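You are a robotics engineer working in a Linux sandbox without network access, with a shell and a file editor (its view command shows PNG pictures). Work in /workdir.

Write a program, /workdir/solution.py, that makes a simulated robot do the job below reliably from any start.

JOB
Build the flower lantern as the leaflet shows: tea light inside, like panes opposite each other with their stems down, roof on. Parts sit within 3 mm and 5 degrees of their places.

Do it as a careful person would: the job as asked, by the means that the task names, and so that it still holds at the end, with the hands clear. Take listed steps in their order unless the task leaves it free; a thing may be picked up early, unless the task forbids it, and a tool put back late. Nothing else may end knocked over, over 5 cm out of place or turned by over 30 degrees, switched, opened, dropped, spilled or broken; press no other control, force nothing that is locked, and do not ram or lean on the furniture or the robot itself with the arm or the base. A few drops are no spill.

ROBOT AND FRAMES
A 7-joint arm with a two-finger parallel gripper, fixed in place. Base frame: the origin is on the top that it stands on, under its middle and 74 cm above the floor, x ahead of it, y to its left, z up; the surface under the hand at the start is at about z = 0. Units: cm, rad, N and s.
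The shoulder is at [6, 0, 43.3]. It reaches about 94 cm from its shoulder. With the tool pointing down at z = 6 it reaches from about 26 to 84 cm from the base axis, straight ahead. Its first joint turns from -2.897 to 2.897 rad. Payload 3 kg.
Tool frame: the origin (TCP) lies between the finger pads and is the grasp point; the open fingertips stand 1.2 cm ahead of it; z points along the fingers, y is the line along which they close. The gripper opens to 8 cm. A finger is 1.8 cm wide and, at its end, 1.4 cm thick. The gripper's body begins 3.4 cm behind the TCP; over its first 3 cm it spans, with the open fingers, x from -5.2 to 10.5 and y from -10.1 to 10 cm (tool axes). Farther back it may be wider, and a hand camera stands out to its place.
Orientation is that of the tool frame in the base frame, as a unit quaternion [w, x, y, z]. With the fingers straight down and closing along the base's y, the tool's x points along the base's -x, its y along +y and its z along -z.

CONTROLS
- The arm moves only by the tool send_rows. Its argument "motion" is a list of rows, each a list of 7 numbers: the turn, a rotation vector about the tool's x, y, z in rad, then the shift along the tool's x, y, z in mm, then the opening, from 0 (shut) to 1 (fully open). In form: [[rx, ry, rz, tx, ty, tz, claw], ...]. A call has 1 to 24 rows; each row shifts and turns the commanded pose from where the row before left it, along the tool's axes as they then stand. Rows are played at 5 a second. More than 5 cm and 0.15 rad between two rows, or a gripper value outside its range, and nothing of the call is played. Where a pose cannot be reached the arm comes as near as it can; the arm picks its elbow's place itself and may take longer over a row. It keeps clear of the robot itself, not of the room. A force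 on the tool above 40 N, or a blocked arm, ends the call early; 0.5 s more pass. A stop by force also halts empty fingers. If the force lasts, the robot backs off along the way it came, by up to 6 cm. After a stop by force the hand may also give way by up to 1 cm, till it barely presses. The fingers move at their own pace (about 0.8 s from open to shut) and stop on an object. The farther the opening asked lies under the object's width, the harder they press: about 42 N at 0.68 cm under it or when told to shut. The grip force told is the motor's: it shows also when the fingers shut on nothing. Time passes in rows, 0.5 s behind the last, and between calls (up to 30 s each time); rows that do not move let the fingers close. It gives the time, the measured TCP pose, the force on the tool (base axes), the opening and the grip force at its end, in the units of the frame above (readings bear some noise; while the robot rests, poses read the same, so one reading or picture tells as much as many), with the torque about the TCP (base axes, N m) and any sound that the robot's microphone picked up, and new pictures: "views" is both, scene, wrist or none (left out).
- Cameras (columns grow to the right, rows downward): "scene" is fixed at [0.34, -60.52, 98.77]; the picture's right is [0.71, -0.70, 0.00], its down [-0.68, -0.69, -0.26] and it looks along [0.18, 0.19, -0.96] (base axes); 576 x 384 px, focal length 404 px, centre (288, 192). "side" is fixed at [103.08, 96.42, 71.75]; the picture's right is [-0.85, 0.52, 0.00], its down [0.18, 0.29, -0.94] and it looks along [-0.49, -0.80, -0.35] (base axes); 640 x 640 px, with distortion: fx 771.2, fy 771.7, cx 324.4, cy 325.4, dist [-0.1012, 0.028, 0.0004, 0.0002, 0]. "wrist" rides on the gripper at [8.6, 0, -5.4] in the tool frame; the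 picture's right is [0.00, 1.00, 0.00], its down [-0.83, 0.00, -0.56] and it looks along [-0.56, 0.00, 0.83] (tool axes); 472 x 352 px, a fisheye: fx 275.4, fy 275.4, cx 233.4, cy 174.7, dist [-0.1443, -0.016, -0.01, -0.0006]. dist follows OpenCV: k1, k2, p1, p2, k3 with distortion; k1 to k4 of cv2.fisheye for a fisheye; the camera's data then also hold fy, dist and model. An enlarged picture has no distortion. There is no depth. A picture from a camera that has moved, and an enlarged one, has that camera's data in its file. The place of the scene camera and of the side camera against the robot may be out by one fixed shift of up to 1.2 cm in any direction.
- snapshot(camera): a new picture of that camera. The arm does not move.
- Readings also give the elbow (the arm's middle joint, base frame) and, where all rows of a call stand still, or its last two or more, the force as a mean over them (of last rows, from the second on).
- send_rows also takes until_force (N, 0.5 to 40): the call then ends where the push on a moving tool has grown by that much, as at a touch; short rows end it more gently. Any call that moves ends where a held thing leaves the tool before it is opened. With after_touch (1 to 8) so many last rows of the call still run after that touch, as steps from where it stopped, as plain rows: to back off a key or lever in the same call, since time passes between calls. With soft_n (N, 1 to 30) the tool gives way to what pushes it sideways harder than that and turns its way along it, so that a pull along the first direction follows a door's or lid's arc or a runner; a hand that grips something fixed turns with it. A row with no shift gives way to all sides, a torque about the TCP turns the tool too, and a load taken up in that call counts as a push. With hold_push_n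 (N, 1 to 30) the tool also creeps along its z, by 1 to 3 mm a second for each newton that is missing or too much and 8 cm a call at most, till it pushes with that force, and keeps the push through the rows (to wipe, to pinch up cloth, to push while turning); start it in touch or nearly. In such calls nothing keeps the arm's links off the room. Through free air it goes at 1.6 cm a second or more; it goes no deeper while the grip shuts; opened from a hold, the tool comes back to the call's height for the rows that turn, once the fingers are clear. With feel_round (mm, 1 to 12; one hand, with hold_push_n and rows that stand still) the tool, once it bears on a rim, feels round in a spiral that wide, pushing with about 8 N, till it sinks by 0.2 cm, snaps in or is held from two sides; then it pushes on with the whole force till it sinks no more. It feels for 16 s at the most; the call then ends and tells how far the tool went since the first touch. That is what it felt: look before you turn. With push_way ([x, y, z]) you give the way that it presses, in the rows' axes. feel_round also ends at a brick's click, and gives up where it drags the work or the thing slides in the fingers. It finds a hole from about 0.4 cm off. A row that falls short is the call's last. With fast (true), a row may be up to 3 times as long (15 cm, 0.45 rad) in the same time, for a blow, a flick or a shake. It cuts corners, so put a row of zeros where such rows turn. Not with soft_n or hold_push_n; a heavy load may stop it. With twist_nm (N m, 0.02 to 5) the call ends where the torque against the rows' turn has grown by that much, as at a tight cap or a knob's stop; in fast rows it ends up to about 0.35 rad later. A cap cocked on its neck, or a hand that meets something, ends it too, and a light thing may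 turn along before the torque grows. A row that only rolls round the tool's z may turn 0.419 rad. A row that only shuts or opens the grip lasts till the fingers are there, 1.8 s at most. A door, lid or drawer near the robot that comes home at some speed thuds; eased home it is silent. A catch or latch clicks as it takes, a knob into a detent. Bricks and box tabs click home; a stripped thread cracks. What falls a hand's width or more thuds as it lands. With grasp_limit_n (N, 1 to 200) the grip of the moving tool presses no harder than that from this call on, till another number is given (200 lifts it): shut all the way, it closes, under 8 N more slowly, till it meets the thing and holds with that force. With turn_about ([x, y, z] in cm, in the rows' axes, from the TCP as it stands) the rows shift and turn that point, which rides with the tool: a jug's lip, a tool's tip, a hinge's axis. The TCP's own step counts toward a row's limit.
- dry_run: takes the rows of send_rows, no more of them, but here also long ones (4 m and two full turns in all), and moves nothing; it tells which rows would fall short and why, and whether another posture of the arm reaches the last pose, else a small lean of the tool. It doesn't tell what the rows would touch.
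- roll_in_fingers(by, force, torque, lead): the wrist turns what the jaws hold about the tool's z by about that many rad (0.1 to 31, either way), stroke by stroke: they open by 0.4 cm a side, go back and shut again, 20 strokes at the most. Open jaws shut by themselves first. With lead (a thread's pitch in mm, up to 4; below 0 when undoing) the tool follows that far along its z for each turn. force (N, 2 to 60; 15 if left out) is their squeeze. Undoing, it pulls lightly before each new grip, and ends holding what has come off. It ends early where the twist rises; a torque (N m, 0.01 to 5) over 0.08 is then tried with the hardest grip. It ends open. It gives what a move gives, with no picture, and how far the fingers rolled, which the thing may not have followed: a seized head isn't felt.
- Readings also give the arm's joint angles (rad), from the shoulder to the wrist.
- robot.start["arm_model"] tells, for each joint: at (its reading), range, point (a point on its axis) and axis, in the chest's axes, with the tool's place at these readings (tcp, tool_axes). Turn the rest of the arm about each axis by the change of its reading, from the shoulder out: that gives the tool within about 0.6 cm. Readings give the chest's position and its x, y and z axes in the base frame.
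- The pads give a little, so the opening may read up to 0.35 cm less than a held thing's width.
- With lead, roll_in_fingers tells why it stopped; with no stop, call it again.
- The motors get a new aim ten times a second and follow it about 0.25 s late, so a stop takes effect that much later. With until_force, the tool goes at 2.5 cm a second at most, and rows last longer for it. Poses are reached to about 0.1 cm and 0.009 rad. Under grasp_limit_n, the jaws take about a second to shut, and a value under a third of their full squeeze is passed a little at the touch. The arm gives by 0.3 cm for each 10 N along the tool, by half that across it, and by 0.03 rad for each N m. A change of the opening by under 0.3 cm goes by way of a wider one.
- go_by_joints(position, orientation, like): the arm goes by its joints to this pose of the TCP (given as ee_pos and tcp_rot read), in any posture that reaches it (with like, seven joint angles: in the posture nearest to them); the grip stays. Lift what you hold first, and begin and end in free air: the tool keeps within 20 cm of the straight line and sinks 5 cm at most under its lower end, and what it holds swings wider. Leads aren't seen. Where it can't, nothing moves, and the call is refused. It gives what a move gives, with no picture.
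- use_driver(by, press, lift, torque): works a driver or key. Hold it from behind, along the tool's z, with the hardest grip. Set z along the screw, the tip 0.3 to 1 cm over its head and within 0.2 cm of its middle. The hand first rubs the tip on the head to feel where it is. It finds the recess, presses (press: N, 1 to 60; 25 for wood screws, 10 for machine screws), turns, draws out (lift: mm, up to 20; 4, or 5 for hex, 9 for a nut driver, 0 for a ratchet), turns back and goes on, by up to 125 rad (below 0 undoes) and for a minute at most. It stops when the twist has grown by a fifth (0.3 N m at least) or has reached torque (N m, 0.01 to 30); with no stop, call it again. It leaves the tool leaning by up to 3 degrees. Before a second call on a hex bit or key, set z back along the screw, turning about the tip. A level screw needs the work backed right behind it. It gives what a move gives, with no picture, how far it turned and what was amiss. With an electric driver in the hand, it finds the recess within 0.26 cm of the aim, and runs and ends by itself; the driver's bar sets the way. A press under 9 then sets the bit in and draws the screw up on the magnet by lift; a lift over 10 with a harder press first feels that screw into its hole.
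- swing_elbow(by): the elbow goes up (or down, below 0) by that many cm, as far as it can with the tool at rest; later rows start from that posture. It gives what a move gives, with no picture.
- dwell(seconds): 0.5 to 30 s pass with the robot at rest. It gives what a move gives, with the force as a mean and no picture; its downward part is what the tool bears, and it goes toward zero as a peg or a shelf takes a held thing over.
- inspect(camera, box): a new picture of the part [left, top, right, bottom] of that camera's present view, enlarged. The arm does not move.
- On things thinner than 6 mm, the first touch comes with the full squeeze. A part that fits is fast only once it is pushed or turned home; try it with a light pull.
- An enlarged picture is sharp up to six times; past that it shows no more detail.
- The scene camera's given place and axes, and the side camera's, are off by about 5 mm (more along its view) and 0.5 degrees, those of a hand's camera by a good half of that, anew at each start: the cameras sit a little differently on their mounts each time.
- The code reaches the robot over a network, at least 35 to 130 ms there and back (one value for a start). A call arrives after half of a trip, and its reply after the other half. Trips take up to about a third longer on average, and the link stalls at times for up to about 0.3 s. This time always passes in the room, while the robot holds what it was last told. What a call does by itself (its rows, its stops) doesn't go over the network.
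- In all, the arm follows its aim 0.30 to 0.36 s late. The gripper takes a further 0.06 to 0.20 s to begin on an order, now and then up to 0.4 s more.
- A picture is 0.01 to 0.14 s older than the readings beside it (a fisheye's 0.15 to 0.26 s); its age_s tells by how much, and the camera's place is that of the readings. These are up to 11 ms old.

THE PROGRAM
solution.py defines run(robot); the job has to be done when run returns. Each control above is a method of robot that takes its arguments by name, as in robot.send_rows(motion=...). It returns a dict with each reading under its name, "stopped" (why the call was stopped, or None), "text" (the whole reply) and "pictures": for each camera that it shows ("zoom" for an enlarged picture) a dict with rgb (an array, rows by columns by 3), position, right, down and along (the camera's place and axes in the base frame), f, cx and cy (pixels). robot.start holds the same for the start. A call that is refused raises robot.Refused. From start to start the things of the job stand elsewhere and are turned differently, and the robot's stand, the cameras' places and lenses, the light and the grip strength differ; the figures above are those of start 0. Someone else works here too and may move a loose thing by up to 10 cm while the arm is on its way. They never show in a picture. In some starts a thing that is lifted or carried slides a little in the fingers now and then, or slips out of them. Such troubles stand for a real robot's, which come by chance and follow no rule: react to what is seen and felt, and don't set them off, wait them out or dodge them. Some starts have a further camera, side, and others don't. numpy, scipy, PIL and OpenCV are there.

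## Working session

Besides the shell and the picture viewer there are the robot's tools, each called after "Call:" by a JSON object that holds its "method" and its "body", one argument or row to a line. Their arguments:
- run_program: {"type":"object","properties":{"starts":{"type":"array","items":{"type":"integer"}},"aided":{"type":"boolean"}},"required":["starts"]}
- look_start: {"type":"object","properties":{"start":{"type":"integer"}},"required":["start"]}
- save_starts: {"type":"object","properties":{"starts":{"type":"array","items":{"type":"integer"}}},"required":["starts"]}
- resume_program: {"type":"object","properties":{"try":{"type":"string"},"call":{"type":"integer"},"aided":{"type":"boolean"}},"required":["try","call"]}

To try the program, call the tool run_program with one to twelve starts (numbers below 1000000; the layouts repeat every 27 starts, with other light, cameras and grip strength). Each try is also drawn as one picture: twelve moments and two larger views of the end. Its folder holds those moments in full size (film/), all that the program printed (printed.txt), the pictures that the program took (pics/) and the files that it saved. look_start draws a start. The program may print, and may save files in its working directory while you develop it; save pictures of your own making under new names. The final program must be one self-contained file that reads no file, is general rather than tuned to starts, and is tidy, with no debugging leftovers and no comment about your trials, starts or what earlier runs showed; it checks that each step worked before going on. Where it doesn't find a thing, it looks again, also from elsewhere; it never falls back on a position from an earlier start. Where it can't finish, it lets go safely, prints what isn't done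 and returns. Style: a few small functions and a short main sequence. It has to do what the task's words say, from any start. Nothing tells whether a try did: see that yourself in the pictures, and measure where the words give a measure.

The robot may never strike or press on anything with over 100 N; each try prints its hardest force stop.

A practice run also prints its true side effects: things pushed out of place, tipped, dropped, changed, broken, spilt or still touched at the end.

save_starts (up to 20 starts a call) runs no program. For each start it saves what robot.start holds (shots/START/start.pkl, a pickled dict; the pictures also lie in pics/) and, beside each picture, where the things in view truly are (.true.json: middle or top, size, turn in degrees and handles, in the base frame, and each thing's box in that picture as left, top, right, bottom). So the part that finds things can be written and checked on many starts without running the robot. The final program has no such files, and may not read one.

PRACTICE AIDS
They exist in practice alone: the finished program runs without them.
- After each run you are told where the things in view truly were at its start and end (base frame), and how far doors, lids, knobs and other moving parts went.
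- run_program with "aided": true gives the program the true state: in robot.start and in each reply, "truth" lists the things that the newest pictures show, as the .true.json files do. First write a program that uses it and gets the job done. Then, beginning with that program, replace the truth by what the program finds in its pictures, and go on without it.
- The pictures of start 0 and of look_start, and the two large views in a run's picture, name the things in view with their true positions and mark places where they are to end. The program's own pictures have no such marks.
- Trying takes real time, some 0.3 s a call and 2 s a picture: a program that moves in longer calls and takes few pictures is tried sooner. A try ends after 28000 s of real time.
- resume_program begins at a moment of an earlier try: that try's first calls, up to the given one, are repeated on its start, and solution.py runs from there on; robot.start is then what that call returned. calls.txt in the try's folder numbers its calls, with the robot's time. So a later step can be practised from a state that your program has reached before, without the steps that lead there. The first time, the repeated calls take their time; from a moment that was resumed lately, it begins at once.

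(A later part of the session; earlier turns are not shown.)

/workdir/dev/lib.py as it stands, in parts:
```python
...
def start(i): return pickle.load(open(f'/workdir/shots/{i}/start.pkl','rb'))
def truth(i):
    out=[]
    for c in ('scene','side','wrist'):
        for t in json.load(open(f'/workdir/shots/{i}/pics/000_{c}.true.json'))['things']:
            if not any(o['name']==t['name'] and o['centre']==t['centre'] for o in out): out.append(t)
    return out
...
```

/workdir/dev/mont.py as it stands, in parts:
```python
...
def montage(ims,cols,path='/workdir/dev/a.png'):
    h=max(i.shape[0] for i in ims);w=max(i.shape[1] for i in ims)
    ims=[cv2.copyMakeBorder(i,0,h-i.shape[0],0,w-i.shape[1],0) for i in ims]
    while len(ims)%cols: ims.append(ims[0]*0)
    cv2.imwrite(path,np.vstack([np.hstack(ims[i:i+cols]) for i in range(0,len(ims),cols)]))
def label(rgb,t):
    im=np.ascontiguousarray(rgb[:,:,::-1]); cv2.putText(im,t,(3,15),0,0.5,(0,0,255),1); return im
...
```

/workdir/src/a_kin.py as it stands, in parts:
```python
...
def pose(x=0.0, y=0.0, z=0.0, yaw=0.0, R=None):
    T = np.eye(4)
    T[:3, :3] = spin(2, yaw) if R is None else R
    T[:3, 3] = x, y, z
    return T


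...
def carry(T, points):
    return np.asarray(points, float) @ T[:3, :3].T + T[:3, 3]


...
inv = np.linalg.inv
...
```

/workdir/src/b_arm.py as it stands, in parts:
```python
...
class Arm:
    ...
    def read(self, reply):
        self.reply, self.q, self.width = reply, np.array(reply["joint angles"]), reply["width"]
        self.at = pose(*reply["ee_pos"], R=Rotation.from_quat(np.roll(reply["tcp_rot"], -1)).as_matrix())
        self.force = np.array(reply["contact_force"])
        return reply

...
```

Call:
{"method": "run_program", "body": {
  "starts": [1,2,4,8,13,21],
  "aided": true
}}

```text
start 1: the program ran to its end; ended at 429 s after 321 calls; force stops 0; side effects: none; picture: runs/011_start1/film.png
truly, at the start (base frame, cm): slate lantern base middle [36.9, -35.5, 1.6], turned 177.0 degrees; battery tea light middle [40.4, -20.4, 1.9], turned -174.0 degrees; grooved post middle [19.1, -13.2, 7.2], turned -27.0 degrees; grooved post middle [21.8, -7.8, 7.2], turned 63.0 degrees; grooved post middle [24.4, -15.9, 7.2], turned 63.0 degrees; grooved post middle [27.1, -10.6, 7.2], turned 153.0 degrees; fern pane middle [68.6, -18.2, 6.1], turned 33.0 degrees; daisy pane middle [66.2, -14.5, 6.1], turned 33.0 degrees; fern pane middle [63.8, -10.9, 6.1], turned 33.0 degrees; daisy pane middle [61.4, -7.2, 6.1], turned 33.0 degrees; lantern roof middle [8.0, -25.8, 2.8], turned -1.0 degrees; post holder middle [23.1, -11.9, 1.5], turned -27.0 degrees
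truly, at the end (base frame, cm): slate lantern base middle [36.9, -35.5, 1.6], turned 177.0 degrees; battery tea light middle [37.0, -35.6, 4.5], turned 176.0 degrees; grooved post middle [33.0, -31.1, 7.1], turned -93.0 degrees; grooved post middle [40.9, -40.0, 7.1], turned 87.0 degrees; grooved post middle [41.4, -31.5, 7.1], turned 177.0 degrees; grooved post middle [32.5, -39.5, 7.1], turned -4.0 degrees; fern pane middle [37.3, -31.3, 7.9], turned -3.0 degrees; daisy pane middle [32.8, -35.3, 7.9], turned -94.0 degrees; fern pane middle [36.8, -39.7, 7.9], turned -4.0 degrees; daisy pane middle [41.1, -35.7, 7.9], turned -93.0 degrees; lantern roof middle [36.9, -35.5, 15.1], turned -3.0 degrees; post holder middle [23.1, -11.9, 1.5], turned -27.0 degrees; pane holder middle [65.0, -12.7, 1.5], turned 33.0 degrees
8.6 [36.95, -35.55, 18.31] F [ 0.1 -0.6 -1.4] T [-0.02, 0.03, 0.01] w 2.48 31.2  
miss [-0.023  0.018 -0.055] [-0.001  0.004  0.002]
   314 send 419.8 [36.85, -35.52, 18.26] F [ 0.2 -0.3 -1.9] T [-0.05, 0.01, -0.01] w 2.48 31.5  
miss [ 0.077 -0.012 -0.005] [-0.001  0.004  0.002]
   315 send 420.9 [36.92, -35.55, 18.2] F [ 0.1  0.3 -2. ] T [-0.01, 0.0, -0.03] w 2.48 30.6  
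miss [0.007 0.018 0.055] [-0.001  0.004  0.002]
   316 send 423.9 [36.92, -35.54, 17.34] F [ 0.1 -0.1 -1.6] T [-0.01, -0.02, -0.02] w 2.48 30.5  
entry True [-0.01 -0.01  0.33] yaw 0.1 up [0.004 0.001]
deep [-0.01 -0.01  0.33] yaw 0.1 up [0.004 0.001]
   317 send 426.1 [36.92, -35.53, 16.98] F [-0.8 -0.7  0.4] T [-0.02, 0.04, -0.01] w 2.48 31.1 stopped in row 8: the force on the tool changed by as much a 
end [ 0.   -0.   -0.03] yaw 0.1 up [0.002 0.001]
   319 send 427.4 [36.92, -35.53, 16.98] F [-0.  0. -0.] T [0.04, 0.02, -0.01] w 3.68 0.0  
   320 send 429.3 [36.89, -35.53, 21.48] F [ 0.6 -0.5 -0.3] T [-0.03, 0.03, -0.02] w 3.68 0.2  
RESULT roof [ 0.01 -0.01 -0.05] yaw -0.0 up [0.003 0.003] 0.8470234870910645

start 2: the program ran to its end; ended at 438 s after 329 calls; force stops 0; side effects: none; picture: runs/011_start2/film.png
truly, at the start (base frame, cm): slate lantern base middle [24.7, -38.5, 1.6], turned -80.0 degrees; battery tea light middle [28.3, -64.3, 1.9], turned -161.0 degrees; grooved post middle [20.1, -17.7, 7.2], turned -91.0 degrees; grooved post middle [26.1, -17.9, 7.2], turned -1.0 degrees; grooved post middle [20.0, -23.7, 7.2], turned -1.0 degrees; grooved post middle [26.0, -23.9, 7.2], turned 89.0 degrees; fern pane middle [6.9, -61.7, 6.1], turned -105.0 degrees; daisy pane middle [11.1, -62.8, 6.1], turned -105.0 degrees; fern pane middle [15.4, -64.0, 6.1], turned -105.0 degrees; daisy pane middle [19.6, -65.1, 6.1], turned -105.0 degrees; lantern roof middle [31.2, -5.5, 2.8], turned -68.0 degrees; lantern leaflet middle [52.7, -47.4, 13.3], turned -88.0 degrees; post holder middle [23.0, -20.8, 1.5], turned -91.0 degrees; pane holder middle [13.2, -63.4, 1.5], turned -105.0 degrees
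truly, at the end (base frame, cm): slate lantern base middle [24.7, -38.5, 1.6], turned -80.0 degrees; battery tea light middle [24.7, -38.5, 4.5], turned -140.0 degrees; grooved post middle [21.3, -43.4, 7.1], turned 10.0 degrees; grooved post middle [28.0, -33.7, 7.1], turned -169.0 degrees; grooved post middle [19.8, -35.1, 7.1], turned -80.0 degrees; grooved post middle [29.5, -41.9, 7.1], turned 100.0 degrees; fern pane middle [20.5, -39.2, 7.9], turned -80.0 degrees; daisy pane middle [25.4, -42.7, 7.9], turned -170.0 degrees; fern pane middle [28.8, -37.7, 7.9], turned -80.0 degrees; daisy pane middle [23.9, -34.4, 7.9], turned -170.0 degrees; lantern roof middle [24.6, -38.6, 15.1], turned -170.0 degrees; post holder middle [23.0, -20.8, 1.5], turned -91.0 degrees; lantern leaflet middle [52.7, -47.4, 13.3], turned -88.0 degrees; pane holder middle [13.2, -63.4, 1.5], turned -105.0 degrees
54] [ 0.001  0.    -0.001]
   321 send 427.9 [24.61, -38.57, 18.22] F [ 0.1 -0.5 -2.3] T [0.0, 0.0, -0.01] w 2.51 21.2  
miss [-0.028 -0.009  0.016] [ 0.001  0.    -0.001]
   322 send 429.0 [24.61, -38.57, 18.22] F [ 0.   0.3 -2.4] T [-0.02, 0.04, 0.03] w 2.51 21.1  
miss [-0.028 -0.009  0.016] [ 0.001  0.    -0.001]
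   323 send 430.1 [24.61, -38.57, 18.22] F [ 0.  -0.6 -1.2] T [0.02, -0.02, -0.02] w 2.51 20.3  
   324 send 433.0 [24.56, -38.56, 17.36] F [ 0.3  0.1 -1.4] T [-0.01, 0.0, 0.03] w 2.51 21.3  
entry True [ 0.02 -0.02  0.37] yaw -0.0 up [ 0.    -0.001]
deep [ 0.02 -0.02  0.37] yaw -0.0 up [ 0.    -0.001]
   325 send 435.0 [24.57, -38.58, 17.02] F [ 0.3 -0.6 -0.5] T [-0.03, -0.08, 0.02] w 2.51 21.0 stopped in row 7: the force on the tool changed by as much a 
end [ 0.01 -0.    0.03] yaw -0.0 up [ 0.    -0.001]
   327 send 436.2 [24.57, -38.58, 17.01] F [-0.3  0.2 -0. ] T [-0.02, -0.01, 0.0] w 3.72 0.1  
   328 send 438.1 [24.59, -38.59, 21.5] F [-0.4 -0.3  0. ] T [-0.01, 0.02, 0.03] w 3.72 0.1  
RESULT roof [-0.02  0.03 -0.04] yaw 0.0 up [-0.01   0.004] 0.8734747767448425

start 4: the program ran to its end; ended at 393 s after 297 calls; force stops 0; side effects: none; picture: runs/011_start4/film.png
truly, at the start (base frame, cm): slate lantern base middle [42.6, -29.6, 1.6], turned -67.0 degrees; battery tea light middle [83.3, -34.6, 1.9], turned -19.0 degrees; grooved post middle [21.9, -22.1, 7.2], turned -6.0 degrees; grooved post middle [22.6, -16.2, 7.2], turned 84.0 degrees; grooved post middle [27.9, -22.8, 7.2], turned 84.0 degrees; grooved post middle [28.5, -16.8, 7.2], turned 174.0 degrees; fern pane middle [66.1, -23.8, 6.1], turned -8.0 degrees; daisy pane middle [66.7, -19.4, 6.1], turned -8.0 degrees; fern pane middle [67.3, -15.0, 6.1], turned -8.0 degrees; daisy pane middle [68.0, -10.7, 6.1], turned -8.0 degrees; lantern roof middle [9.4, -24.3, 2.8], turned 4.0 degrees; post holder middle [25.2, -19.5, 1.5], turned -6.0 degrees
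truly, at the end (base frame, cm): slate lantern base middle [42.6, -29.6, 1.6], turned -67.0 degrees; battery tea light middle [83.3, -34.6, 1.9], turned -19.0 degrees; grooved post middle [40.3, -35.1, 7.1], turned 22.0 degrees; grooved post middle [44.8, -24.1, 7.1], turned -157.0 degrees; grooved post middle [48.0, -31.9, 7.1], turned 113.0 degrees; grooved post middle [37.1, -27.4, 7.1], turned -67.0 degrees; fern pane middle [38.7, -31.2, 7.9], turned -67.0 degrees; daisy pane middle [44.2, -33.5, 7.9], turned 23.0 degrees; fern pane middle [46.4, -28.0, 7.9], turned -67.0 degrees; daisy pane middle [40.9, -25.7, 7.9], turned 23.0 degrees; lantern roof middle [42.5, -29.6, 15.1], turned 23.0 degrees; post holder middle [25.2, -19.5, 1.5], turned -6.0 degrees; pane holder middle [67.0, -17.2, 1.5], turned -8.0 degrees; lantern leaflet middle [39.6, 9.6, 13.3], turned 9.0 degrees
.7 [42.69, -29.71, 18.31] F [-0.5 -0.1 -1.6] T [-0.01, 0.01, 0.02] w 2.48 33.0  
miss [-0.075  0.023 -0.051] [ 0.    -0.002  0.003]
   290 send 383.9 [42.62, -29.67, 18.33] F [-0.5 -0.9 -1.2] T [0.03, -0.01, -0.01] w 2.48 33.1  
miss [-0.01  -0.025 -0.071] [ 0.001 -0.003  0.001]
   291 send 385.0 [42.63, -29.67, 18.33] F [-0.3  0.  -1.7] T [0.0, 0.01, -0.02] w 2.48 33.6  
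miss [-0.015 -0.017 -0.071] [ 0.    -0.002  0.003]
   292 send 387.9 [42.56, -29.71, 17.37] F [-0.2  0.2 -1.5] T [-0.01, 0.0, -0.01] w 2.48 33.5  
entry True [-0.06  0.    0.36] yaw 0.1 up [-0.002 -0.   ]
deep [-0.06  0.    0.36] yaw 0.1 up [-0.002 -0.   ]
   293 send 390.0 [42.62, -29.7, 17.01] F [-0.5 -0.3  0.4] T [0.08, -0.01, 0.02] w 2.48 33.1 stopped in row 7: the force on the tool changed by as much a 
end [ 0.02 -0.    0.  ] yaw 0.2 up [-0.005 -0.002]
   295 send 391.2 [42.62, -29.7, 17.0] F [0.  0.2 0. ] T [0.01, -0.01, -0.02] w 3.7 0.1  
   296 send 393.1 [42.59, -29.66, 21.51] F [0.3 0.7 0.1] T [-0.02, -0.01, -0.02] w 3.7 0.0  
RESULT roof [-0.01  0.06 -0.07] yaw 0.1 up [-0.002  0.006] 0.8118206262588501

start 8: the program ran to its end; ended at 407 s after 309 calls; force stops 0; side effects: none; picture: runs/011_start8/film.png
truly, at the start (base frame, cm): slate lantern base middle [44.1, -21.0, 1.6], turned -21.0 degrees; battery tea light middle [50.7, -7.8, 1.9], turned 170.0 degrees; grooved post middle [20.2, -18.5, 7.2], turned 17.0 degrees; grooved post middle [18.5, -12.7, 7.2], turned 107.0 degrees; grooved post middle [26.0, -16.8, 7.2], turned 107.0 degrees; grooved post middle [24.3, -11.0, 7.2], turned -163.0 degrees; fern pane middle [62.0, -30.6, 6.1], turned -15.0 degrees; daisy pane middle [63.1, -26.4, 6.1], turned -15.0 degrees; fern pane middle [64.2, -22.1, 6.1], turned -15.0 degrees; daisy pane middle [65.3, -17.9, 6.1], turned -15.0 degrees; lantern roof middle [8.8, -30.0, 2.8], turned -4.0 degrees; post holder middle [22.3, -14.7, 1.5], turned 17.0 degrees
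truly, at the end (base frame, cm): slate lantern base middle [44.1, -21.0, 1.6], turned -21.0 degrees; battery tea light middle [44.2, -21.0, 4.5], turned 129.0 degrees; grooved post middle [38.7, -23.3, 7.1], turned -22.0 degrees; grooved post middle [46.5, -26.4, 7.1], turned 69.0 degrees; grooved post middle [49.6, -18.6, 7.1], turned 159.0 degrees; grooved post middle [41.8, -15.5, 7.1], turned -111.0 degrees; fern pane middle [42.7, -24.9, 7.9], turned -22.0 degrees; daisy pane middle [48.1, -22.4, 7.9], turned 68.0 degrees; fern pane middle [45.7, -17.0, 7.9], turned -21.0 degrees; daisy pane middle [40.3, -19.5, 7.9], turned -111.0 degrees; lantern roof middle [44.2, -21.0, 15.1], turned 68.0 degrees; pane holder middle [63.7, -24.2, 1.5], turned -15.0 degrees; post holder middle [22.3, -14.7, 1.5], turned 17.0 degrees; lantern leaflet middle [39.3, 10.2, 13.3], turned -3.0 degrees
3  0.043] [-0.001 -0.006  0.003]
   301 send 396.7 [44.21, -20.91, 18.29] F [-0.6  0.2 -1.8] T [0.0, 0.0, 0.0] w 2.49 20.3  
miss [-0.076 -0.003 -0.027] [-0.001 -0.006  0.003]
   302 send 397.8 [44.11, -20.95, 18.24] F [-0.2 -0.2 -1.1] T [-0.01, -0.01, 0.0] w 2.49 19.9  
miss [0.037 0.041 0.023] [ 0.001 -0.004  0.003]
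   303 send 398.9 [44.22, -20.9, 18.28] F [-0.1 -0.3 -1.5] T [-0.01, -0.02, -0.02] w 2.49 19.4  
   304 send 401.8 [44.17, -20.92, 17.38] F [-0.1 -0.4 -1.4] T [0.0, 0.03, -0.01] w 2.49 20.2  
entry True [ 0.01 -0.04  0.37] yaw 0.2 up [-0.006  0.001]
deep [ 0.01 -0.04  0.37] yaw 0.2 up [-0.006  0.001]
   305 send 403.8 [44.16, -20.94, 17.04] F [-0.3 -0.1  0.2] T [0.03, 0.01, 0.01] w 2.49 20.9 stopped in row 7: the force on the tool changed by as much a 
end [-0.03 -0.03  0.03] yaw 0.2 up [-0.002  0.001]
   307 send 405.2 [44.11, -20.93, 17.02] F [-0.  -0.2 -0.2] T [-0.01, 0.01, -0.01] w 3.73 0.0  
   308 send 407.0 [44.15, -20.89, 21.56] F [ 0.7 -0.2 -0.6] T [-0.01, -0.02, 0.02] w 3.73 0.1  
RESULT roof [-0.04 -0.03 -0.06] yaw -0.0 up [-0.003 -0.002] 0.9192821383476257

start 13: the program ran to its end; ended at 432 s after 308 calls; force stops 0; side effects: none; picture: runs/011_start13/film.png
truly, at the start (base frame, cm): slate lantern base middle [32.7, 12.8, 1.6], turned -176.0 degrees; battery tea light middle [47.4, 8.7, 1.9], turned -35.0 degrees; grooved post middle [25.5, -9.5, 7.2], turned 49.0 degrees; grooved post middle [20.9, -5.6, 7.2], turned 139.0 degrees; grooved post middle [29.4, -4.9, 7.2], turned 139.0 degrees; grooved post middle [24.8, -1.0, 7.2], turned -131.0 degrees; fern pane middle [56.2, 23.8, 6.1], turned 61.0 degrees; daisy pane middle [52.4, 25.9, 6.1], turned 61.0 degrees; fern pane middle [48.5, 28.0, 6.1], turned 61.0 degrees; daisy pane middle [44.7, 30.2, 6.1], turned 61.0 degrees; lantern roof middle [15.2, -18.8, 2.8], turned 31.0 degrees; post holder middle [25.1, -5.3, 1.5], turned 49.0 degrees
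truly, at the end (base frame, cm): slate lantern base middle [32.7, 12.8, 1.6], turned -176.0 degrees; battery tea light middle [32.6, 12.8, 4.5], turned 5.0 degrees; grooved post middle [28.8, 8.2, 7.1], turned 5.0 degrees; grooved post middle [37.2, 8.9, 7.1], turned 95.0 degrees; grooved post middle [28.2, 16.6, 7.1], turned -86.0 degrees; grooved post middle [36.6, 17.3, 7.1], turned -176.0 degrees; fern pane middle [32.3, 16.9, 7.9], turned -176.0 degrees; daisy pane middle [28.5, 12.5, 7.9], turned -86.0 degrees; fern pane middle [33.1, 8.5, 7.9], turned 4.0 degrees; daisy pane middle [36.9, 13.0, 7.9], turned -86.0 degrees; lantern roof middle [32.7, 12.8, 15.1], turned -85.0 degrees; lantern leaflet middle [23.8, 34.0, 13.3], turned 57.0 degrees; post holder middle [25.1, -5.3, 1.5], turned 49.0 degrees; pane holder middle [50.5, 27.0, 1.5], turned 61.0 degrees
 12.79, 18.99] F [ 0.  -0.2 -1.9] T [0.0, 0.03, 0.0] w 2.52 38.2  
held [-0.017 -0.018 -0.019] [-0.004  0.002 -0.001] 0.8309014439582825
   301 send 422.4 [32.7, 12.9, 18.34] F [ 0.1  0.4 -1.8] T [0.0, -0.01, -0.02] w 2.52 38.2  
miss [ 0.039 -0.138 -0.05 ] [-0.002  0.004  0.004]
   302 send 423.5 [32.76, 12.75, 18.29] F [ 0.8  0.9 -1.9] T [-0.01, -0.01, 0.02] w 2.52 38.2  
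miss [-0.021  0.011  0.   ] [-0.002  0.004  0.002]
   303 send 426.5 [32.72, 12.83, 17.47] F [ 0.2  0.  -1.7] T [0.02, 0.03, 0.02] w 2.52 37.8  
entry True [-0.07 -0.02  0.43] yaw 0.1 up [0.004 0.004]
deep [-0.07 -0.02  0.43] yaw 0.1 up [0.004 0.004]
   304 send 428.8 [32.88, 12.77, 17.04] F [-0.8  0.5 -1.3] T [0.02, -0.03, 0.01] w 2.52 38.4 stopped in row 8: the force on the tool changed by as much a 
end [ 0.    0.15 -0.  ] yaw 0.1 up [0.004 0.   ]
   306 send 430.2 [32.75, 12.72, 17.04] F [ 0.  -0.  -0.1] T [-0.02, -0.04, 0.01] w 3.71 0.1  
   307 send 432.2 [32.75, 12.69, 21.58] F [ 0.2 -0.7  0.1] T [0.01, -0.01, -0.03] w 3.71 0.2  
RESULT roof [-0.01  0.04 -0.05] yaw -0.1 up [0.001 0.   ] 0.7999650239944458

start 21: the program ran to its end; ended at 401 s after 307 calls; force stops 0; side effects: none; picture: runs/011_start21/film.png
truly, at the start (base frame, cm): slate lantern base middle [43.8, -15.2, 1.6], turned 69.0 degrees; battery tea light middle [61.5, -34.3, 1.9], turned 151.0 degrees; grooved post middle [18.6, -16.1, 7.2], turned 6.0 degrees; grooved post middle [18.0, -10.1, 7.2], turned 96.0 degrees; grooved post middle [24.6, -15.5, 7.2], turned 96.0 degrees; grooved post middle [24.0, -9.5, 7.2], turned -174.0 degrees; fern pane middle [62.7, -26.8, 6.1], turned -5.0 degrees; daisy pane middle [63.1, -22.4, 6.1], turned -5.0 degrees; fern pane middle [63.5, -18.0, 6.1], turned -5.0 degrees; daisy pane middle [63.9, -13.6, 6.1], turned -5.0 degrees; lantern roof middle [8.9, -29.1, 2.8], turned 28.0 degrees; post holder middle [21.3, -12.8, 1.5], turned 6.0 degrees
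truly, at the end (base frame, cm): slate lantern base middle [43.8, -15.2, 1.6], turned 69.0 degrees; battery tea light middle [43.8, -15.2, 4.5], turned 159.0 degrees; grooved post middle [41.4, -9.7, 7.1], turned -111.0 degrees; grooved post middle [38.4, -17.6, 7.1], turned -21.0 degrees; grooved post middle [46.2, -20.6, 7.1], turned 69.0 degrees; grooved post middle [49.2, -12.8, 7.1], turned 159.0 degrees; fern pane middle [51.5, 9.1, 0.2], turned -1.0 degrees; daisy pane middle [63.1, -22.4, 6.1], turned -5.0 degrees; fern pane middle [63.5, -18.0, 6.1], turned -5.0 degrees; daisy pane middle [63.9, -13.6, 6.1], turned -5.0 degrees; lantern roof middle [43.7, -15.2, 15.1], turned 69.0 degrees; pane holder middle [63.3, -20.2, 1.5], turned -5.0 degrees; post holder middle [21.3, -12.8, 1.5], turned 6.0 degrees; lantern leaflet middle [46.6, 24.7, 13.3], turned -4.0 degrees
7  0.032  0.035] [ 0.003 -0.003  0.003]
   299 send 389.6 [43.66, -15.16, 18.4] F [-0.2 -0.2 -1.8] T [-0.02, -0.04, 0.01] w 2.52 41.2  
miss [ 0.043 -0.068 -0.015] [ 0.003 -0.003  0.003]
   300 send 390.8 [43.75, -15.3, 18.36] F [-0.5  0.1 -1.9] T [-0.02, 0.01, -0.01] w 2.52 41.3  
miss [-0.047  0.072  0.025] [ 0.003 -0.003  0.003]
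   301 send 392.0 [43.66, -15.23, 18.33] F [ 0.  -0.2 -0.9] T [0.02, 0.0, 0.02] w 2.52 40.8  
   302 send 394.9 [43.69, -15.27, 17.56] F [ 0.1  0.2 -1.5] T [0.0, 0.02, -0.01] w 2.52 41.5  
entry True [-0.04 -0.    0.43] yaw 0.2 up [-0.002 -0.003]
deep [-0.04 -0.    0.43] yaw 0.2 up [-0.002 -0.003]
   303 send 397.2 [43.7, -15.22, 17.15] F [0.2 0.7 0.8] T [0.03, -0.04, 0.0] w 2.52 41.0 stopped in row 7: the force on the tool changed by as much a 
end [ 0.01 -0.02  0.02] yaw 0.2 up [-0.002  0.001]
   305 send 398.5 [43.61, -15.28, 17.17] F [-0.  -0.   0.1] T [-0.04, 0.02, 0.0] w 3.72 0.0  
   306 send 400.5 [43.63, -15.27, 21.72] F [ 0.1 -0.1 -0.1] T [0.02, 0.01, 0.03] w 3.72 0.1  
RESULT roof [-0.03 -0.01 -0.05] yaw 0.2 up [0.    0.005] 0.7985852956771851
```

```bash
cd /workdir; for s in 1 2 4 8 13 21; do echo == $s; grep -E "EVENT|REFUSED|entry False|Trace" runs/011_start$s/printed.txt | cut -c1-330; grep -E "^held" runs/011_start$s/printed.txt | awk '{gsub(/[][]/," "); m=0; for(i=2;i<=4;i++) if($i*$i>0.01) m=1; for(i=5;i<=7;i++) if($i*$i>0.0004) m=1; if(m||$8<0.5) print}'; done; grep -B22 -A6 "EVENT trouble" runs/011_start21/printed.txt | head -60 | cut -c1-210
```

```text
== 1
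entry False [-0.05  0.07  0.08] yaw -0.1 up [ 0.    -0.001]
   85 go_by_joints REFUSED it found no way there; nothing moved [ 57.7 -24.4  35. ] from [-0.61 -0.16  1.01  2.26  2.46 -0.48  0.72] to [-0.66  0.1   0.39  2.36  1.35 -0.07 -0.18]
   87 go_by_joints REFUSED it found no way there; nothing moved [ 57.7 -24.4  35. ] from [-0.68 -0.03  0.74  2.31  1.92 -0.27  0.26] to [-0.66  0.1   0.39  2.36  1.35 -0.07 -0.18]
   118 go_by_joints REFUSED it found no way there; nothing moved [ 16.4 -55.2  23.2] from [-0.46  0.16 -0.6   2.89 -2.5  -0.14 -1.22] to [-1.49  0.32 -0.01  2.31 -1.31  0.11 -1.6 ]
   151 go_by_joints REFUSED it found no way there; nothing moved [ 46.8 -24.9  31.9] from [ 0.07  0.31 -0.69  2.78 -2.59 -0.33 -0.68] to [ 0.44 -0.16 -1.11  2.55 -2.15  0.18 -1.5 ]
held  -0.002  0.116  0.       0.01   0.    -0.003  0.9079972505569458
== 2
EVENT moved battery tea light [ 28.3 -64.3   0. ] yaw -161.0 up [0. 0.] -> {'name': 'battery tea light', 'centre': [32.5, -60.1, 1.9], 'size': [3.8, 3.8, 3.8], 'yaw': -153.0, 'tilt': 0, 'foot_top_z': [0.0, 3.8]}
entry False [-0.1  -0.    0.09] yaw 0.1 up [0.001 0.002]
   93 go_by_joints REFUSED it found no way there; nothing moved [ 24.1 -41.3  29.1] from [-0.66  0.33 -0.53  2.59 -2.56 -0.3  -0.14] to [-0.08 -0.17 -1.25  2.62 -1.93  0.16 -0.31]
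held   0.111 -0.024 -0.018   -0.    -0.009  0.003  0.668126106262207
== 4
EVENT trouble battery tea light no plan
EVENT now [{'name': 'battery tea light', 'centre': [83.3, -34.6, 1.9], 'size': [3.8, 3.8, 3.8], 'yaw': -19.0, 'tilt': 0, 'foot_top_z': [0.0, 3.8]}]
   98 go_by_joints REFUSED it found no way there; nothing moved [ 40.5 -38.2  33.6] from [ 1.48 -0.41 -2.19  2.7   2.1  -0.38 -1.22] to [ 0.95  0.25 -1.66  2.5   1.68  0.24 -0.82]
   131 go_by_joints REFUSED it found no way there; nothing moved [ 44.3 -15.4  27.3] from [-1.26  0.26  0.71  2.77  2.38 -0.24 -1.29] to [-0.81 -0.14  0.57  2.75  1.71  0.2  -1.08]
entry False [-0.03  0.02  1.44] yaw -0.2 up [0.003 0.001]
held   0.027  0.116 -0.032    0.013 -0.003  0.009  0.8929687738418579
== 8
entry False [-0.04 -0.01  0.09] yaw 0.1 up [0.001 0.003]
   80 go_by_joints REFUSED it found no way there; nothing moved [ 38.4 -39.9  42.3] from [-1.44  0.26  0.77  2.78  2.29 -0.24 -1.71] to [-1.48 -0.27  0.7   2.47  2.21  0.15 -1.73]
held  -0.28  -0.02   0.005   -0.002  0.032  0.001  0.9497597813606262
== 13
entry False [-0.04  0.05  0.08] yaw -0.0 up [-0.004 -0.001]
== 21
entry False [-0.1   0.15  0.52] yaw -0.1 up [-0.001  0.005]
entry False [0.   0.02 0.46] yaw -0.1 up [-0.001 -0.006]
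   73 go_by_joints REFUSED it found no way there; nothing moved [ 46.2 -20.6  15.8] from [-0.94  0.38 -0.33  2.08 -1.99 -0.19 -1.9 ] to [-1.48  0.52  0.86  2.47 -0.93  0.49 -2.59]
   105 go_by_joints REFUSED it found no way there; nothing moved [48.  -8.2 30.7] from [-0.55  0.19 -0.6   2.84 -2.48 -0.18 -0.32] to [-0.97 -0.19  0.58  2.69 -1.78 -0.06  0.09]
   172 go_by_joints REFUSED it found no way there; nothing moved [ 29.9 -38.1  25.8] from [-0.43  0.4  -0.73  2.83 -2.29 -0.48 -0.54] to [-0.75  0.15 -0.42  2.39 -2.45 -0.19  0.63]
entry False [-0.01  0.1   1.48] yaw 0.0 up [ 0.006 -0.001]
entry False [-0.13  0.16 11.41] yaw 0.1 up [-0.009 -0.   ]
entry False [-0.04 -0.   11.41] yaw 0.2 up [0.002 0.005]
entry False [-0.01  0.06 11.35] yaw -0.3 up [ 0.001 -0.004]
entry False [-0.19  0.05 11.3 ] yaw 0.2 up [-0.001  0.004]
entry False [-0.12  0.12 11.31] yaw 0.1 up [0.001 0.   ]
entry False [-0.09 -0.11 11.27] yaw 0.1 up [ 0.002 -0.003]
EVENT moved fern pane [ 47.72 -16.68   2.6 ] yaw 70.0 up [ 0.003 -0.001] -> {'name': 'fern pane', 'centre': [46.2, -17.2, 15.1], 'size': [7.3, 0.4, 10.5], 'yaw': 97.0, 'tilt': 54, 'foot_top_z': [9.6, 20.6]}
EVENT trouble fern pane no plan
EVENT now [{'name': 'fern pane', 'centre': [46.2, -17.2, 15.1], 'size': [7.3, 0.4, 10.5], 'yaw': 97.0, 'tilt': 54, 'foot_top_z': [9.6, 20.6]}, {'name': 'fern pane', 'centre': [63.5, -18.0, 6.1], 'size': [7.3, 0.4, 10.5], 'yaw': -5.0, 'tilt': 0, 'foot_top_z': [0.8, 11.3]}]
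EVENT trouble daisy pane no plan
EVENT now [{'name': 'daisy pane', 'centre': [63.1, -22.4, 6.1], 'size': [7.3, 0.4, 10.5], 'yaw': -5.0, 'tilt': 0, 'foot_top_z': [0.8, 11.3]}, {'name': 'daisy pane', 'centre': [63.9, -13.6, 6.1], 'size': [7.3, 0.4, 10.5], 'yaw': -5.0, 'tilt': 0, 'foot_top_z': [0.8, 11.3]}]
EVENT trouble daisy pane no plan
EVENT now [{'name': 'daisy pane', 'centre': [63.1, -22.4, 6.1], 'size': [7.3, 0.4, 10.5], 'yaw': -5.0, 'tilt': 0, 'foot_top_z': [0.8, 11.3]}, {'name': 'daisy pane', 'centre': [63.9, -13.6, 6.1], 'size': [7.3, 0.4, 10.5], 'yaw': -5.0, 'tilt': 0, 'foot_top_z': [0.8, 11.3]}]
held  -0.107 -0.     0.007    0.001  0.007 -0.     0.9314953088760376
held  -0.264  0.026 -0.006   -0.001  0.024 -0.03   0.665407121181488
miss [-0.001 -0.058 -0.374] [-0.002 -0.005  0.003]
   242 send 327.0 [47.56, -16.62, 23.53] F [-0.8 -0.8 10.8] T [0.26, -0.09, 0.03] w 0.35 40.9  
   243 send 328.2 [47.52, -16.64, 23.57] F [ 0.1 -0.3  2.3] T [0.08, -0.08, 0.0] w 0.35 40.6 stopped in row 3: the force on the tool changed by as much a 
entry False [-0.12  0.12 11.31] yaw 0.1 up [0.001 0.   ]
   244 send 329.4 [47.82, -16.53, 23.52] F [-1.6 -1.2 13.1] T [0.29, -0.05, -0.01] w 0.35 41.1  
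miss [-0.051 -0.117 -0.364] [ 0.005 -0.002  0.001]
   245 send 330.6 [47.79, -16.66, 23.53] F [ 0.3 -0.6 11.9] T [0.34, -0.08, -0.03] w 0.35 40.9  
miss [-0.037  0.002 -0.373] [ 0.004 -0.004  0.001]
   246 send 331.8 [47.74, -16.66, 23.53] F [-1.5 -0.9 11.5] T [0.29, -0.07, 0.02] w 0.35 41.3  
miss [ 0.013  0.002 -0.373] [ 0.004 -0.004  0.001]
   247 send 333.2 [47.77, -16.7, 23.53] F [-1.1 -0.7  1.8] T [0.09, 0.0, -0.02] w 0.35 40.7 stopped in row 4: the force on the tool changed by as much a 
entry False [-0.09 -0.11 11.27] yaw 0.1 up [ 0.002 -0.003]
   249 send 334.6 [47.74, -16.71, 23.48] F [-0.3 -0.4  0.2] T [0.01, 0.02, 0.04] w 1.6 0.1  
   250 send 336.5 [47.79, -16.75, 27.98] F [-1.2 -0.4  0.3] T [-0.02, 0.03, 0.03] w 1.6 0.1  
RESULT pane [ 0.   -0.01 -0.  ] yaw 1.1 up [ 0.    -0.003] 0.3069028854370117
PLAN pane 0.249810249643813 lean 0.0 [ 39.88 -13.65   2.6 ] yaw 68.9 up [0. 0.]
   252 send 338.9 [47.79, -16.74, 27.98] F [-0.  0. -0.] T [-0.02, 0.01, 0.0] w 2.01 0.0  
   253 go_b 340.8 [56.73, -18.04, 22.78] F [-0.5  0.7 -0.1] T [-0.02, 0.03, -0.02] w 2.01 0.1 q [-1.62  0.95  1.3   2.18 -1.09  0.97 -0.23] dq 0.06  
   254 go_b 342.7 [63.54, -18.01, 13.96] F [ 0.5  0.5 -0.3] T [-0.03, 0.01, -0.01] w 2.01 0.1 q [-1.24  1.04  0.99  1.91 -1.15  0.91  0.45] dq 0.06  
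   255 send 343.9 [63.54, -18.03, 13.96] F [-0.3 -0.1  0.1] T [0.01, -0.01, 0.0] w 2.01 0.0  
EVENT moved fern pane [ 47.72 -16.68   2.6 ] yaw 70.0 up [ 0.003 -0.001] -> {'name': 'fern pane', 'centre': [46.2, -17.2, 15.1], 'size': [7.3, 0.4, 10.5], 'yaw': 97.0, 'tilt': 54, 'foot_top_z': [9.6, 20.6]}
   258 send 345.5 [63.68, -17.98, 16.97] F [ 0.  -0.6  0.3] T [0.03, 0.0, 0.0] w 2.01 0.0  
EVENT trouble fern pane no plan
   259 dwel 347.6 [63.68, -17.97, 16.96] F [-0.   0.2 -0.1] T [0.01, 0.01, 0.01] w 2.01 0.1  
EVENT now [{'name': 'fern pane', 'centre': [46.2, -17.2, 15.1], 'size': [7.3, 0.4, 10.5], 'yaw': 97.0, 'tilt': 54, 'foot_top_z': [9.6, 20.6]}, {'name': 'fern pane', 'centre': [63.5, -18.0, 6.1], 'size': [7.3, 0
   262 send 349.0 [63.68, -17.97, 16.96] F [0.2 0.  0. ] T [0.03, 0.03, 0.0] w 4.04 0.0  
   263 send 350.6 [63.67, -17.96, 21.04] F [ 0.4  0.3 -0.6] T [0.0, -0.01, 0.03] w 4.04 0.1  
EVENT trouble daisy pane no plan
   266 dwel 353.0 [63.66, -17.96, 21.04] F [ 0.   0.1 -0. ] T [-0.02, 0.0, 0.01] w 4.04 0.0  
EVENT now [{'name': 'daisy pane', 'centre': [63.1, -22.4, 6.1], 'size': [7.3, 0.4, 10.5], 'yaw': -5.0, 'tilt': 0, 'foot_top_z': [0.8, 11.3]}, {'name': 'daisy pane', 'centre': [63.9, -13.6, 6.1], 'size': [7.3, 0
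   269 send 354.3 [63.66, -17.96, 21.04] F [-0.  -0.1  0.3] T [0.03, 0.01, 0.01] w 4.04 0.1  
   270 send 355.9 [63.5, -18.02, 24.79] F [0.1 1.2 0.9] T [0.03, 0.0, 0.01] w 4.04 0.0  
EVENT trouble daisy pane no plan
   273 dwel 358.3 [63.49, -18.03, 24.78] F [-0.   0.2  0. ] T [-0.01, 0.02, 0.02] w 4.04 0.0  
EVENT now [{'name': 'daisy pane', 'centre': [63.1, -22.4, 6.1], 'size': [7.3, 0.4, 10.5], 'yaw': -5.0, 'tilt': 0, 'foot_top_z': [0.8, 11.3]}, {'name': 'daisy pane', 'centre': [63.9, -13.6, 6.1], 'size': [7.3, 0
   276 send 359.4 [63.49, -18.03, 24.78] F [-0.1 -0.2  0.2] T [-0.01, 0.0, -0.01] w 4.04 0.0  
   277 send 361.1 [63.55, -17.89, 28.95] F [ 0.   0.6 -0.2] T [0.02, 0.01, 0.03] w 4.04 0.1  
PLAN roof 0.2085929511874711 lean 0.0 [ 43.79 -15.17  12.25] yaw 68.9 up [0. 0.]
   280 send 364.6 [63.56, -17.89, 28.95] F [ 0.   0.2 -0.2] T [0.01, -0.01, 0.03] w 4.04 0.0  
```

```bash
cd /workdir && cat > dev/inhand.py <<'EOF'
import sys,pickle
exec(open('/workdir/src/a_kin.py').read())
np.set_printoptions(precision=2,suppress=True,linewidth=200)
for f in sys.argv[1:]:
    L=pickle.load(open(f+'/log.pkl','rb')); prev=None
    for i,e in enumerate(L):
        if not e['truth']: continue
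        E=pose(*e['ee'],R=Rotation.from_quat(np.roll(e['rot'],-1)).as_matrix())
        c=[t for t in e['truth'] if any(k in t['name'] for k in ('light','grooved','n pane','y pane','roof'))]
        if not c: continue
        top=lambda t:np.r_[t['centre'][:2],t['foot_top_z'][1]]
        t=min(c,key=lambda t:np.linalg.norm(top(t)-e['ee']))
        w={'light':3.7,'grooved':1.8,'pane':.38,'roof':2.5}
        if not any(k in t['name'] and abs(v-e['width'])<.2 for k,v in w.items()): prev=None; continue
        p=carry(inv(E),t['centre'])
        if prev is not None and np.linalg.norm(p-prev)>0.16: print(f[-12:],i,e['n'],t['name'],'in hand',prev,'->',p,'tilt',t['tilt'],'ee',e['ee'])
        prev=p
EOF
python3 dev/inhand.py runs/011_start*; awk '/PLAN pane/{f=1} f' runs/011_start21/printed.txt | sed -n 1,24p | cut -c1-170
```

```text
/011_start21 46 248 fern pane in hand [-0.   -0.01  5.45] -> [-0.38  0.04  5.44] tilt 6 ee [47.77, -16.7, 23.53]
s/011_start8 52 211 fern pane in hand [-0.05  0.05  4.31] -> [ 0.08 -0.02  4.4 ] tilt 2 ee [45.58, -17.1, 23.9]
PLAN pane 0.24706253844309173 lean 0.0 [ 47.71 -16.68   2.6 ] yaw 68.9 up [0. 0.]
   195 send 268.8 [38.43, -17.61, 16.73] F [-0.1 -0.1  0. ] T [-0.01, -0.01, 0.01] w 1.97 0.1  
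   196 go_b 271.4 [67.24, -45.86, 38.57] F [ 0.  -0.4 -0.3] T [0.02, 0.01, -0.03] w 1.97 0.0 q [-1.37  0.69  0.78  1.68 -1.83  0.26  0.97] dq 0.06  
   197 go_b 273.5 [62.71, -26.71, 13.89] F [ 0.4 -0.6 -0.5] T [-0.02, -0.04, 0.01] w 1.97 0.1 q [-1.31  1.06  0.96  1.81 -1.11  0.92  0.27] dq 0.06  
   198 send 274.7 [62.73, -26.76, 13.91] F [-0.1  0.1  0.2] T [0.0, 0.05, -0.02] w 1.97 0.1  
hover fit [ 62.73 -26.73   0.8 ] yaw -4.7 up [0.    0.001] 0.878640353679657
   202 send 276.6 [62.63, -26.62, 12.9] F [0.  0.7 0.6] T [-0.02, 0.0, 0.02] w 1.97 0.1  
   203 send 278.6 [62.8, -26.58, 10.46] F [ 0.   0.8 -0.6] T [-0.01, -0.01, 0.03] w 1.97 0.1  
grip miss [-0.052  0.145 -0.06 ] [ 0.003 -0.002 -0.004]
   204 send 279.8 [62.79, -26.61, 10.46] F [ 0.2 -0.7  0.1] T [-0.08, 0.0, -0.04] w 0.39 41.0  
   205 send 281.2 [62.79, -26.61, 10.46] F [-0.2 -0.7 -0. ] T [-0.11, -0.02, -0.06] w 0.39 41.2  
   206 send 283.3 [62.75, -26.67, 13.85] F [-0.1  0.3 -1.1] T [0.01, 0.02, -0.02] w 0.35 40.9  
held [-0.264  0.026 -0.006] [-0.001  0.024 -0.03 ] 0.665407121181488
   208 go_b 285.7 [67.38, -25.11, 49.65] F [ 0.6 -0.3 -1.3] T [0.02, 0.02, 0.0] w 0.35 41.1 q [-1.76  0.5   1.51  1.99 -0.98  0.65  0.17] dq 0.05  
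   209 go_b 288.0 [47.73, -16.7, 24.81] F [-0.6 -0.8  0.3] T [-0.01, 0.01, 0.04] w 0.35 41.2 q [-1.94  0.94  1.51  2.47 -1.18  1.05 -0.8 ] dq 0.02  
   210 send 289.2 [47.63, -16.54, 23.85] F [ 0.9 -0.2 -0.1] T [0.0, 0.02, 0.01] w 0.35 41.1  
held [ 0.004 -0.007  0.014] [-0.002  0.     0.002] 0.5841431021690369
post [ 49.22 -12.78   0.92] yaw 158.8 up [-0.006 -0.001] 0.6081298589706421 top [ 4.142  0.067 10.616]
post [ 46.18 -20.62   0.89] yaw 69.2 up [-0.002  0.001] 0.9119529128074646 top [-4.229  0.033 10.585]
   213 send 290.9 [47.77, -16.7, 23.79] F [-0.5 -0.6 14.9] T [0.45, -0.04, -0.01] w 0.35 40.8  
miss [-0.177 -0.    -0.634] [-0.003 -0.014  0.004]
   214 send 292.2 [47.68, -16.68, 23.8] F [-1.2 -0.9 15.3] T [0.43, -0.09, 0.01] w 0.35 41.5  
miss [-0.103 -0.031 -0.644] [-0.004 -0.016  0.002]
   215 send 293.4 [47.68, -16.65, 23.8] F [-1.9 -0.1 15.4] T [0.42, -0.11, -0.02] w 0.35 41.3  
```

```bash
cd /workdir && cat > dev/t6.py <<'EOF'
import sys; sys.path.insert(0,'/workdir/dev')
from lib import *; from mont import *
ims=[label(cv2.resize(start(i)['pictures']['scene']['rgb'],None,fx=.66,fy=.66,interpolation=cv2.INTER_AREA),str(i)) for i in range(27)]
montage(ims[:15],5,'/workdir/dev/a.png'); montage(ims[15:],4,'/workdir/dev/b.png')
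for i in range(27):
    s=start(i); e=s['ee_pos']; a0=np.degrees(np.arctan2(e[1],e[0]-6))
    f=lambda n:' '.join('%3.0f/%4.0f'%(np.hypot(t['centre'][0]-6,t['centre'][1]),np.degrees(np.arctan2(t['centre'][1],t['centre'][0]-6))-a0) for t in truth(i) if n in t['name']) or '   -    '
    print('%2d ee r%3.0f az%4.0f z%3.0f | base %s light %s holder %s rack %s roof %s leaf %s'%(i,np.hypot(e[0]-6,e[1]),a0,e[2],f('base'),f('light'),f('post holder'),f('pane holder'),f('roof'),f('leaf')))
EOF
python3 dev/t6.py
```

```text
 0 ee r 43 az -38 z 26 | base  43/ -34 light  49/ -19 holder  31/ -10 rack    -     roof  20/  26 leaf  63/  -2
 1 ee r 45 az -52 z 34 | base  47/   4 light  40/  22 holder  21/  18 rack    -     roof  26/ -33 leaf    -    
 2 ee r 45 az -61 z 35 | base  43/  -3 light  68/ -10 holder  27/  10 rack  64/ -23 roof  26/  48 leaf  67/  15
 3 ee r 47 az -59 z 29 | base  43/  43 light  73/  71 holder  21/  28 rack    -     roof  41/  -5 leaf    -    
 4 ee r 49 az -47 z 35 | base  47/   8 light  85/  22 holder  27/   1 rack    -     roof  25/ -36 leaf    -    
 5 ee r 38 az  53 z 33 | base  33/ -37 light  53/ -23 holder  24/  -5 rack    -     roof  32/  36 leaf  58/   1
 6 ee r 40 az -18 z 33 | base  45/  -9 light  69/  -7 holder  21/  -9 rack  61/   7 roof  22/ -73 leaf  38/  38
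 7 ee r 50 az  19 z 28 | base  46/ -26 light  62/ -21 holder    -     rack  52/  -2 roof  24/ -93 leaf  35/  28
 8 ee r 42 az -64 z 27 | base  44/  35 light  45/  54 holder  22/  22 rack    -     roof  30/ -20 leaf    -    
 9 ee r 43 az  -3 z 27 | base  53/ -39 light  31/  -8 holder  21/ -38 rack  54/  -9 roof  24/ -87 leaf  34/  20
10 ee r 45 az -87 z 29 | base  28/   5 light  35/  36 holder    -     rack  50/  20 roof  23/ 117 leaf    -    
11 ee r 51 az  29 z 29 | base  37/ -37 light  55/ -44 holder    -     rack  56/ -16 roof  33/-100 leaf  38/   9
12 ee r 44 az -48 z 29 | base  46/ -13 light  55/ -35 holder  27/ -31 rack  63/ -24 roof  19/  37 leaf  62/   6
13 ee r 43 az -32 z 28 | base  30/  58 light  42/  44 holder  20/  17 rack    -     roof  21/ -32 leaf    -    
14 ee r 52 az -84 z 25 | base  48/  15 light  82/   4 holder  28/  16 rack  64/   1 roof  22/  54 leaf  66/  40
15 ee r 41 az -76 z 32 | base  40/  35 light  50/  53 holder  22/  19 rack    -     roof  21/  76 leaf    -    
16 ee r 51 az  27 z 28 | base  41/ -48 light  79/ -47 holder  28/ -26 rack    -     roof  20/   8 leaf  56/ -18
17 ee r 43 az -34 z 33 | base  46/  -5 light  39/  10 holder  27/   7 rack  58/  22 roof  25/ -54 leaf    -    
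18 ee r 43 az 106 z 28 | base  48/ -52 light  72/ -12 holder  30/ -24 rack  63/ -27 roof  31/ -63 leaf  54/   5
19 ee r 38 az  66 z 25 | base  34/ -55 light  74/ -41 holder  35/  -6 rack  55/ -35 roof  31/  24 leaf  63/ -13
20 ee r 43 az  11 z 34 | base  43/ -43 light  81/ -22 holder    -     rack    -     roof  24/ -90 leaf  37/   4
21 ee r 53 az -74 z 25 | base  41/  52 light  65/  42 holder  20/  34 rack    -     roof  29/ -11 leaf    -    
22 ee r 41 az -50 z 32 | base  42/  14 light  62/  10 holder  25/   1 rack    -     roof  28/ -39 leaf    -    
23 ee r 44 az  -1 z 27 | base  34/ -19 light  49/ -40 holder  23/ -56 rack  55/ -11 roof  24/ -97 leaf  45/  25
24 ee r 47 az -26 z 27 | base  38/   1 light  54/  -6 holder  27/  29 rack  65/  -3 roof  28/  70 leaf  61/  26
25 ee r 39 az -95 z 35 | base  41/  21 light  77/  18 holder  27/  46 rack    -     roof  20/  85 leaf    -    
26 ee r 42 az -10 z 34 | base  48/ -27 light  41/  -8 holder  23/ -25 rack  65/  -9 roof  19/ -80 leaf  42/  24
```

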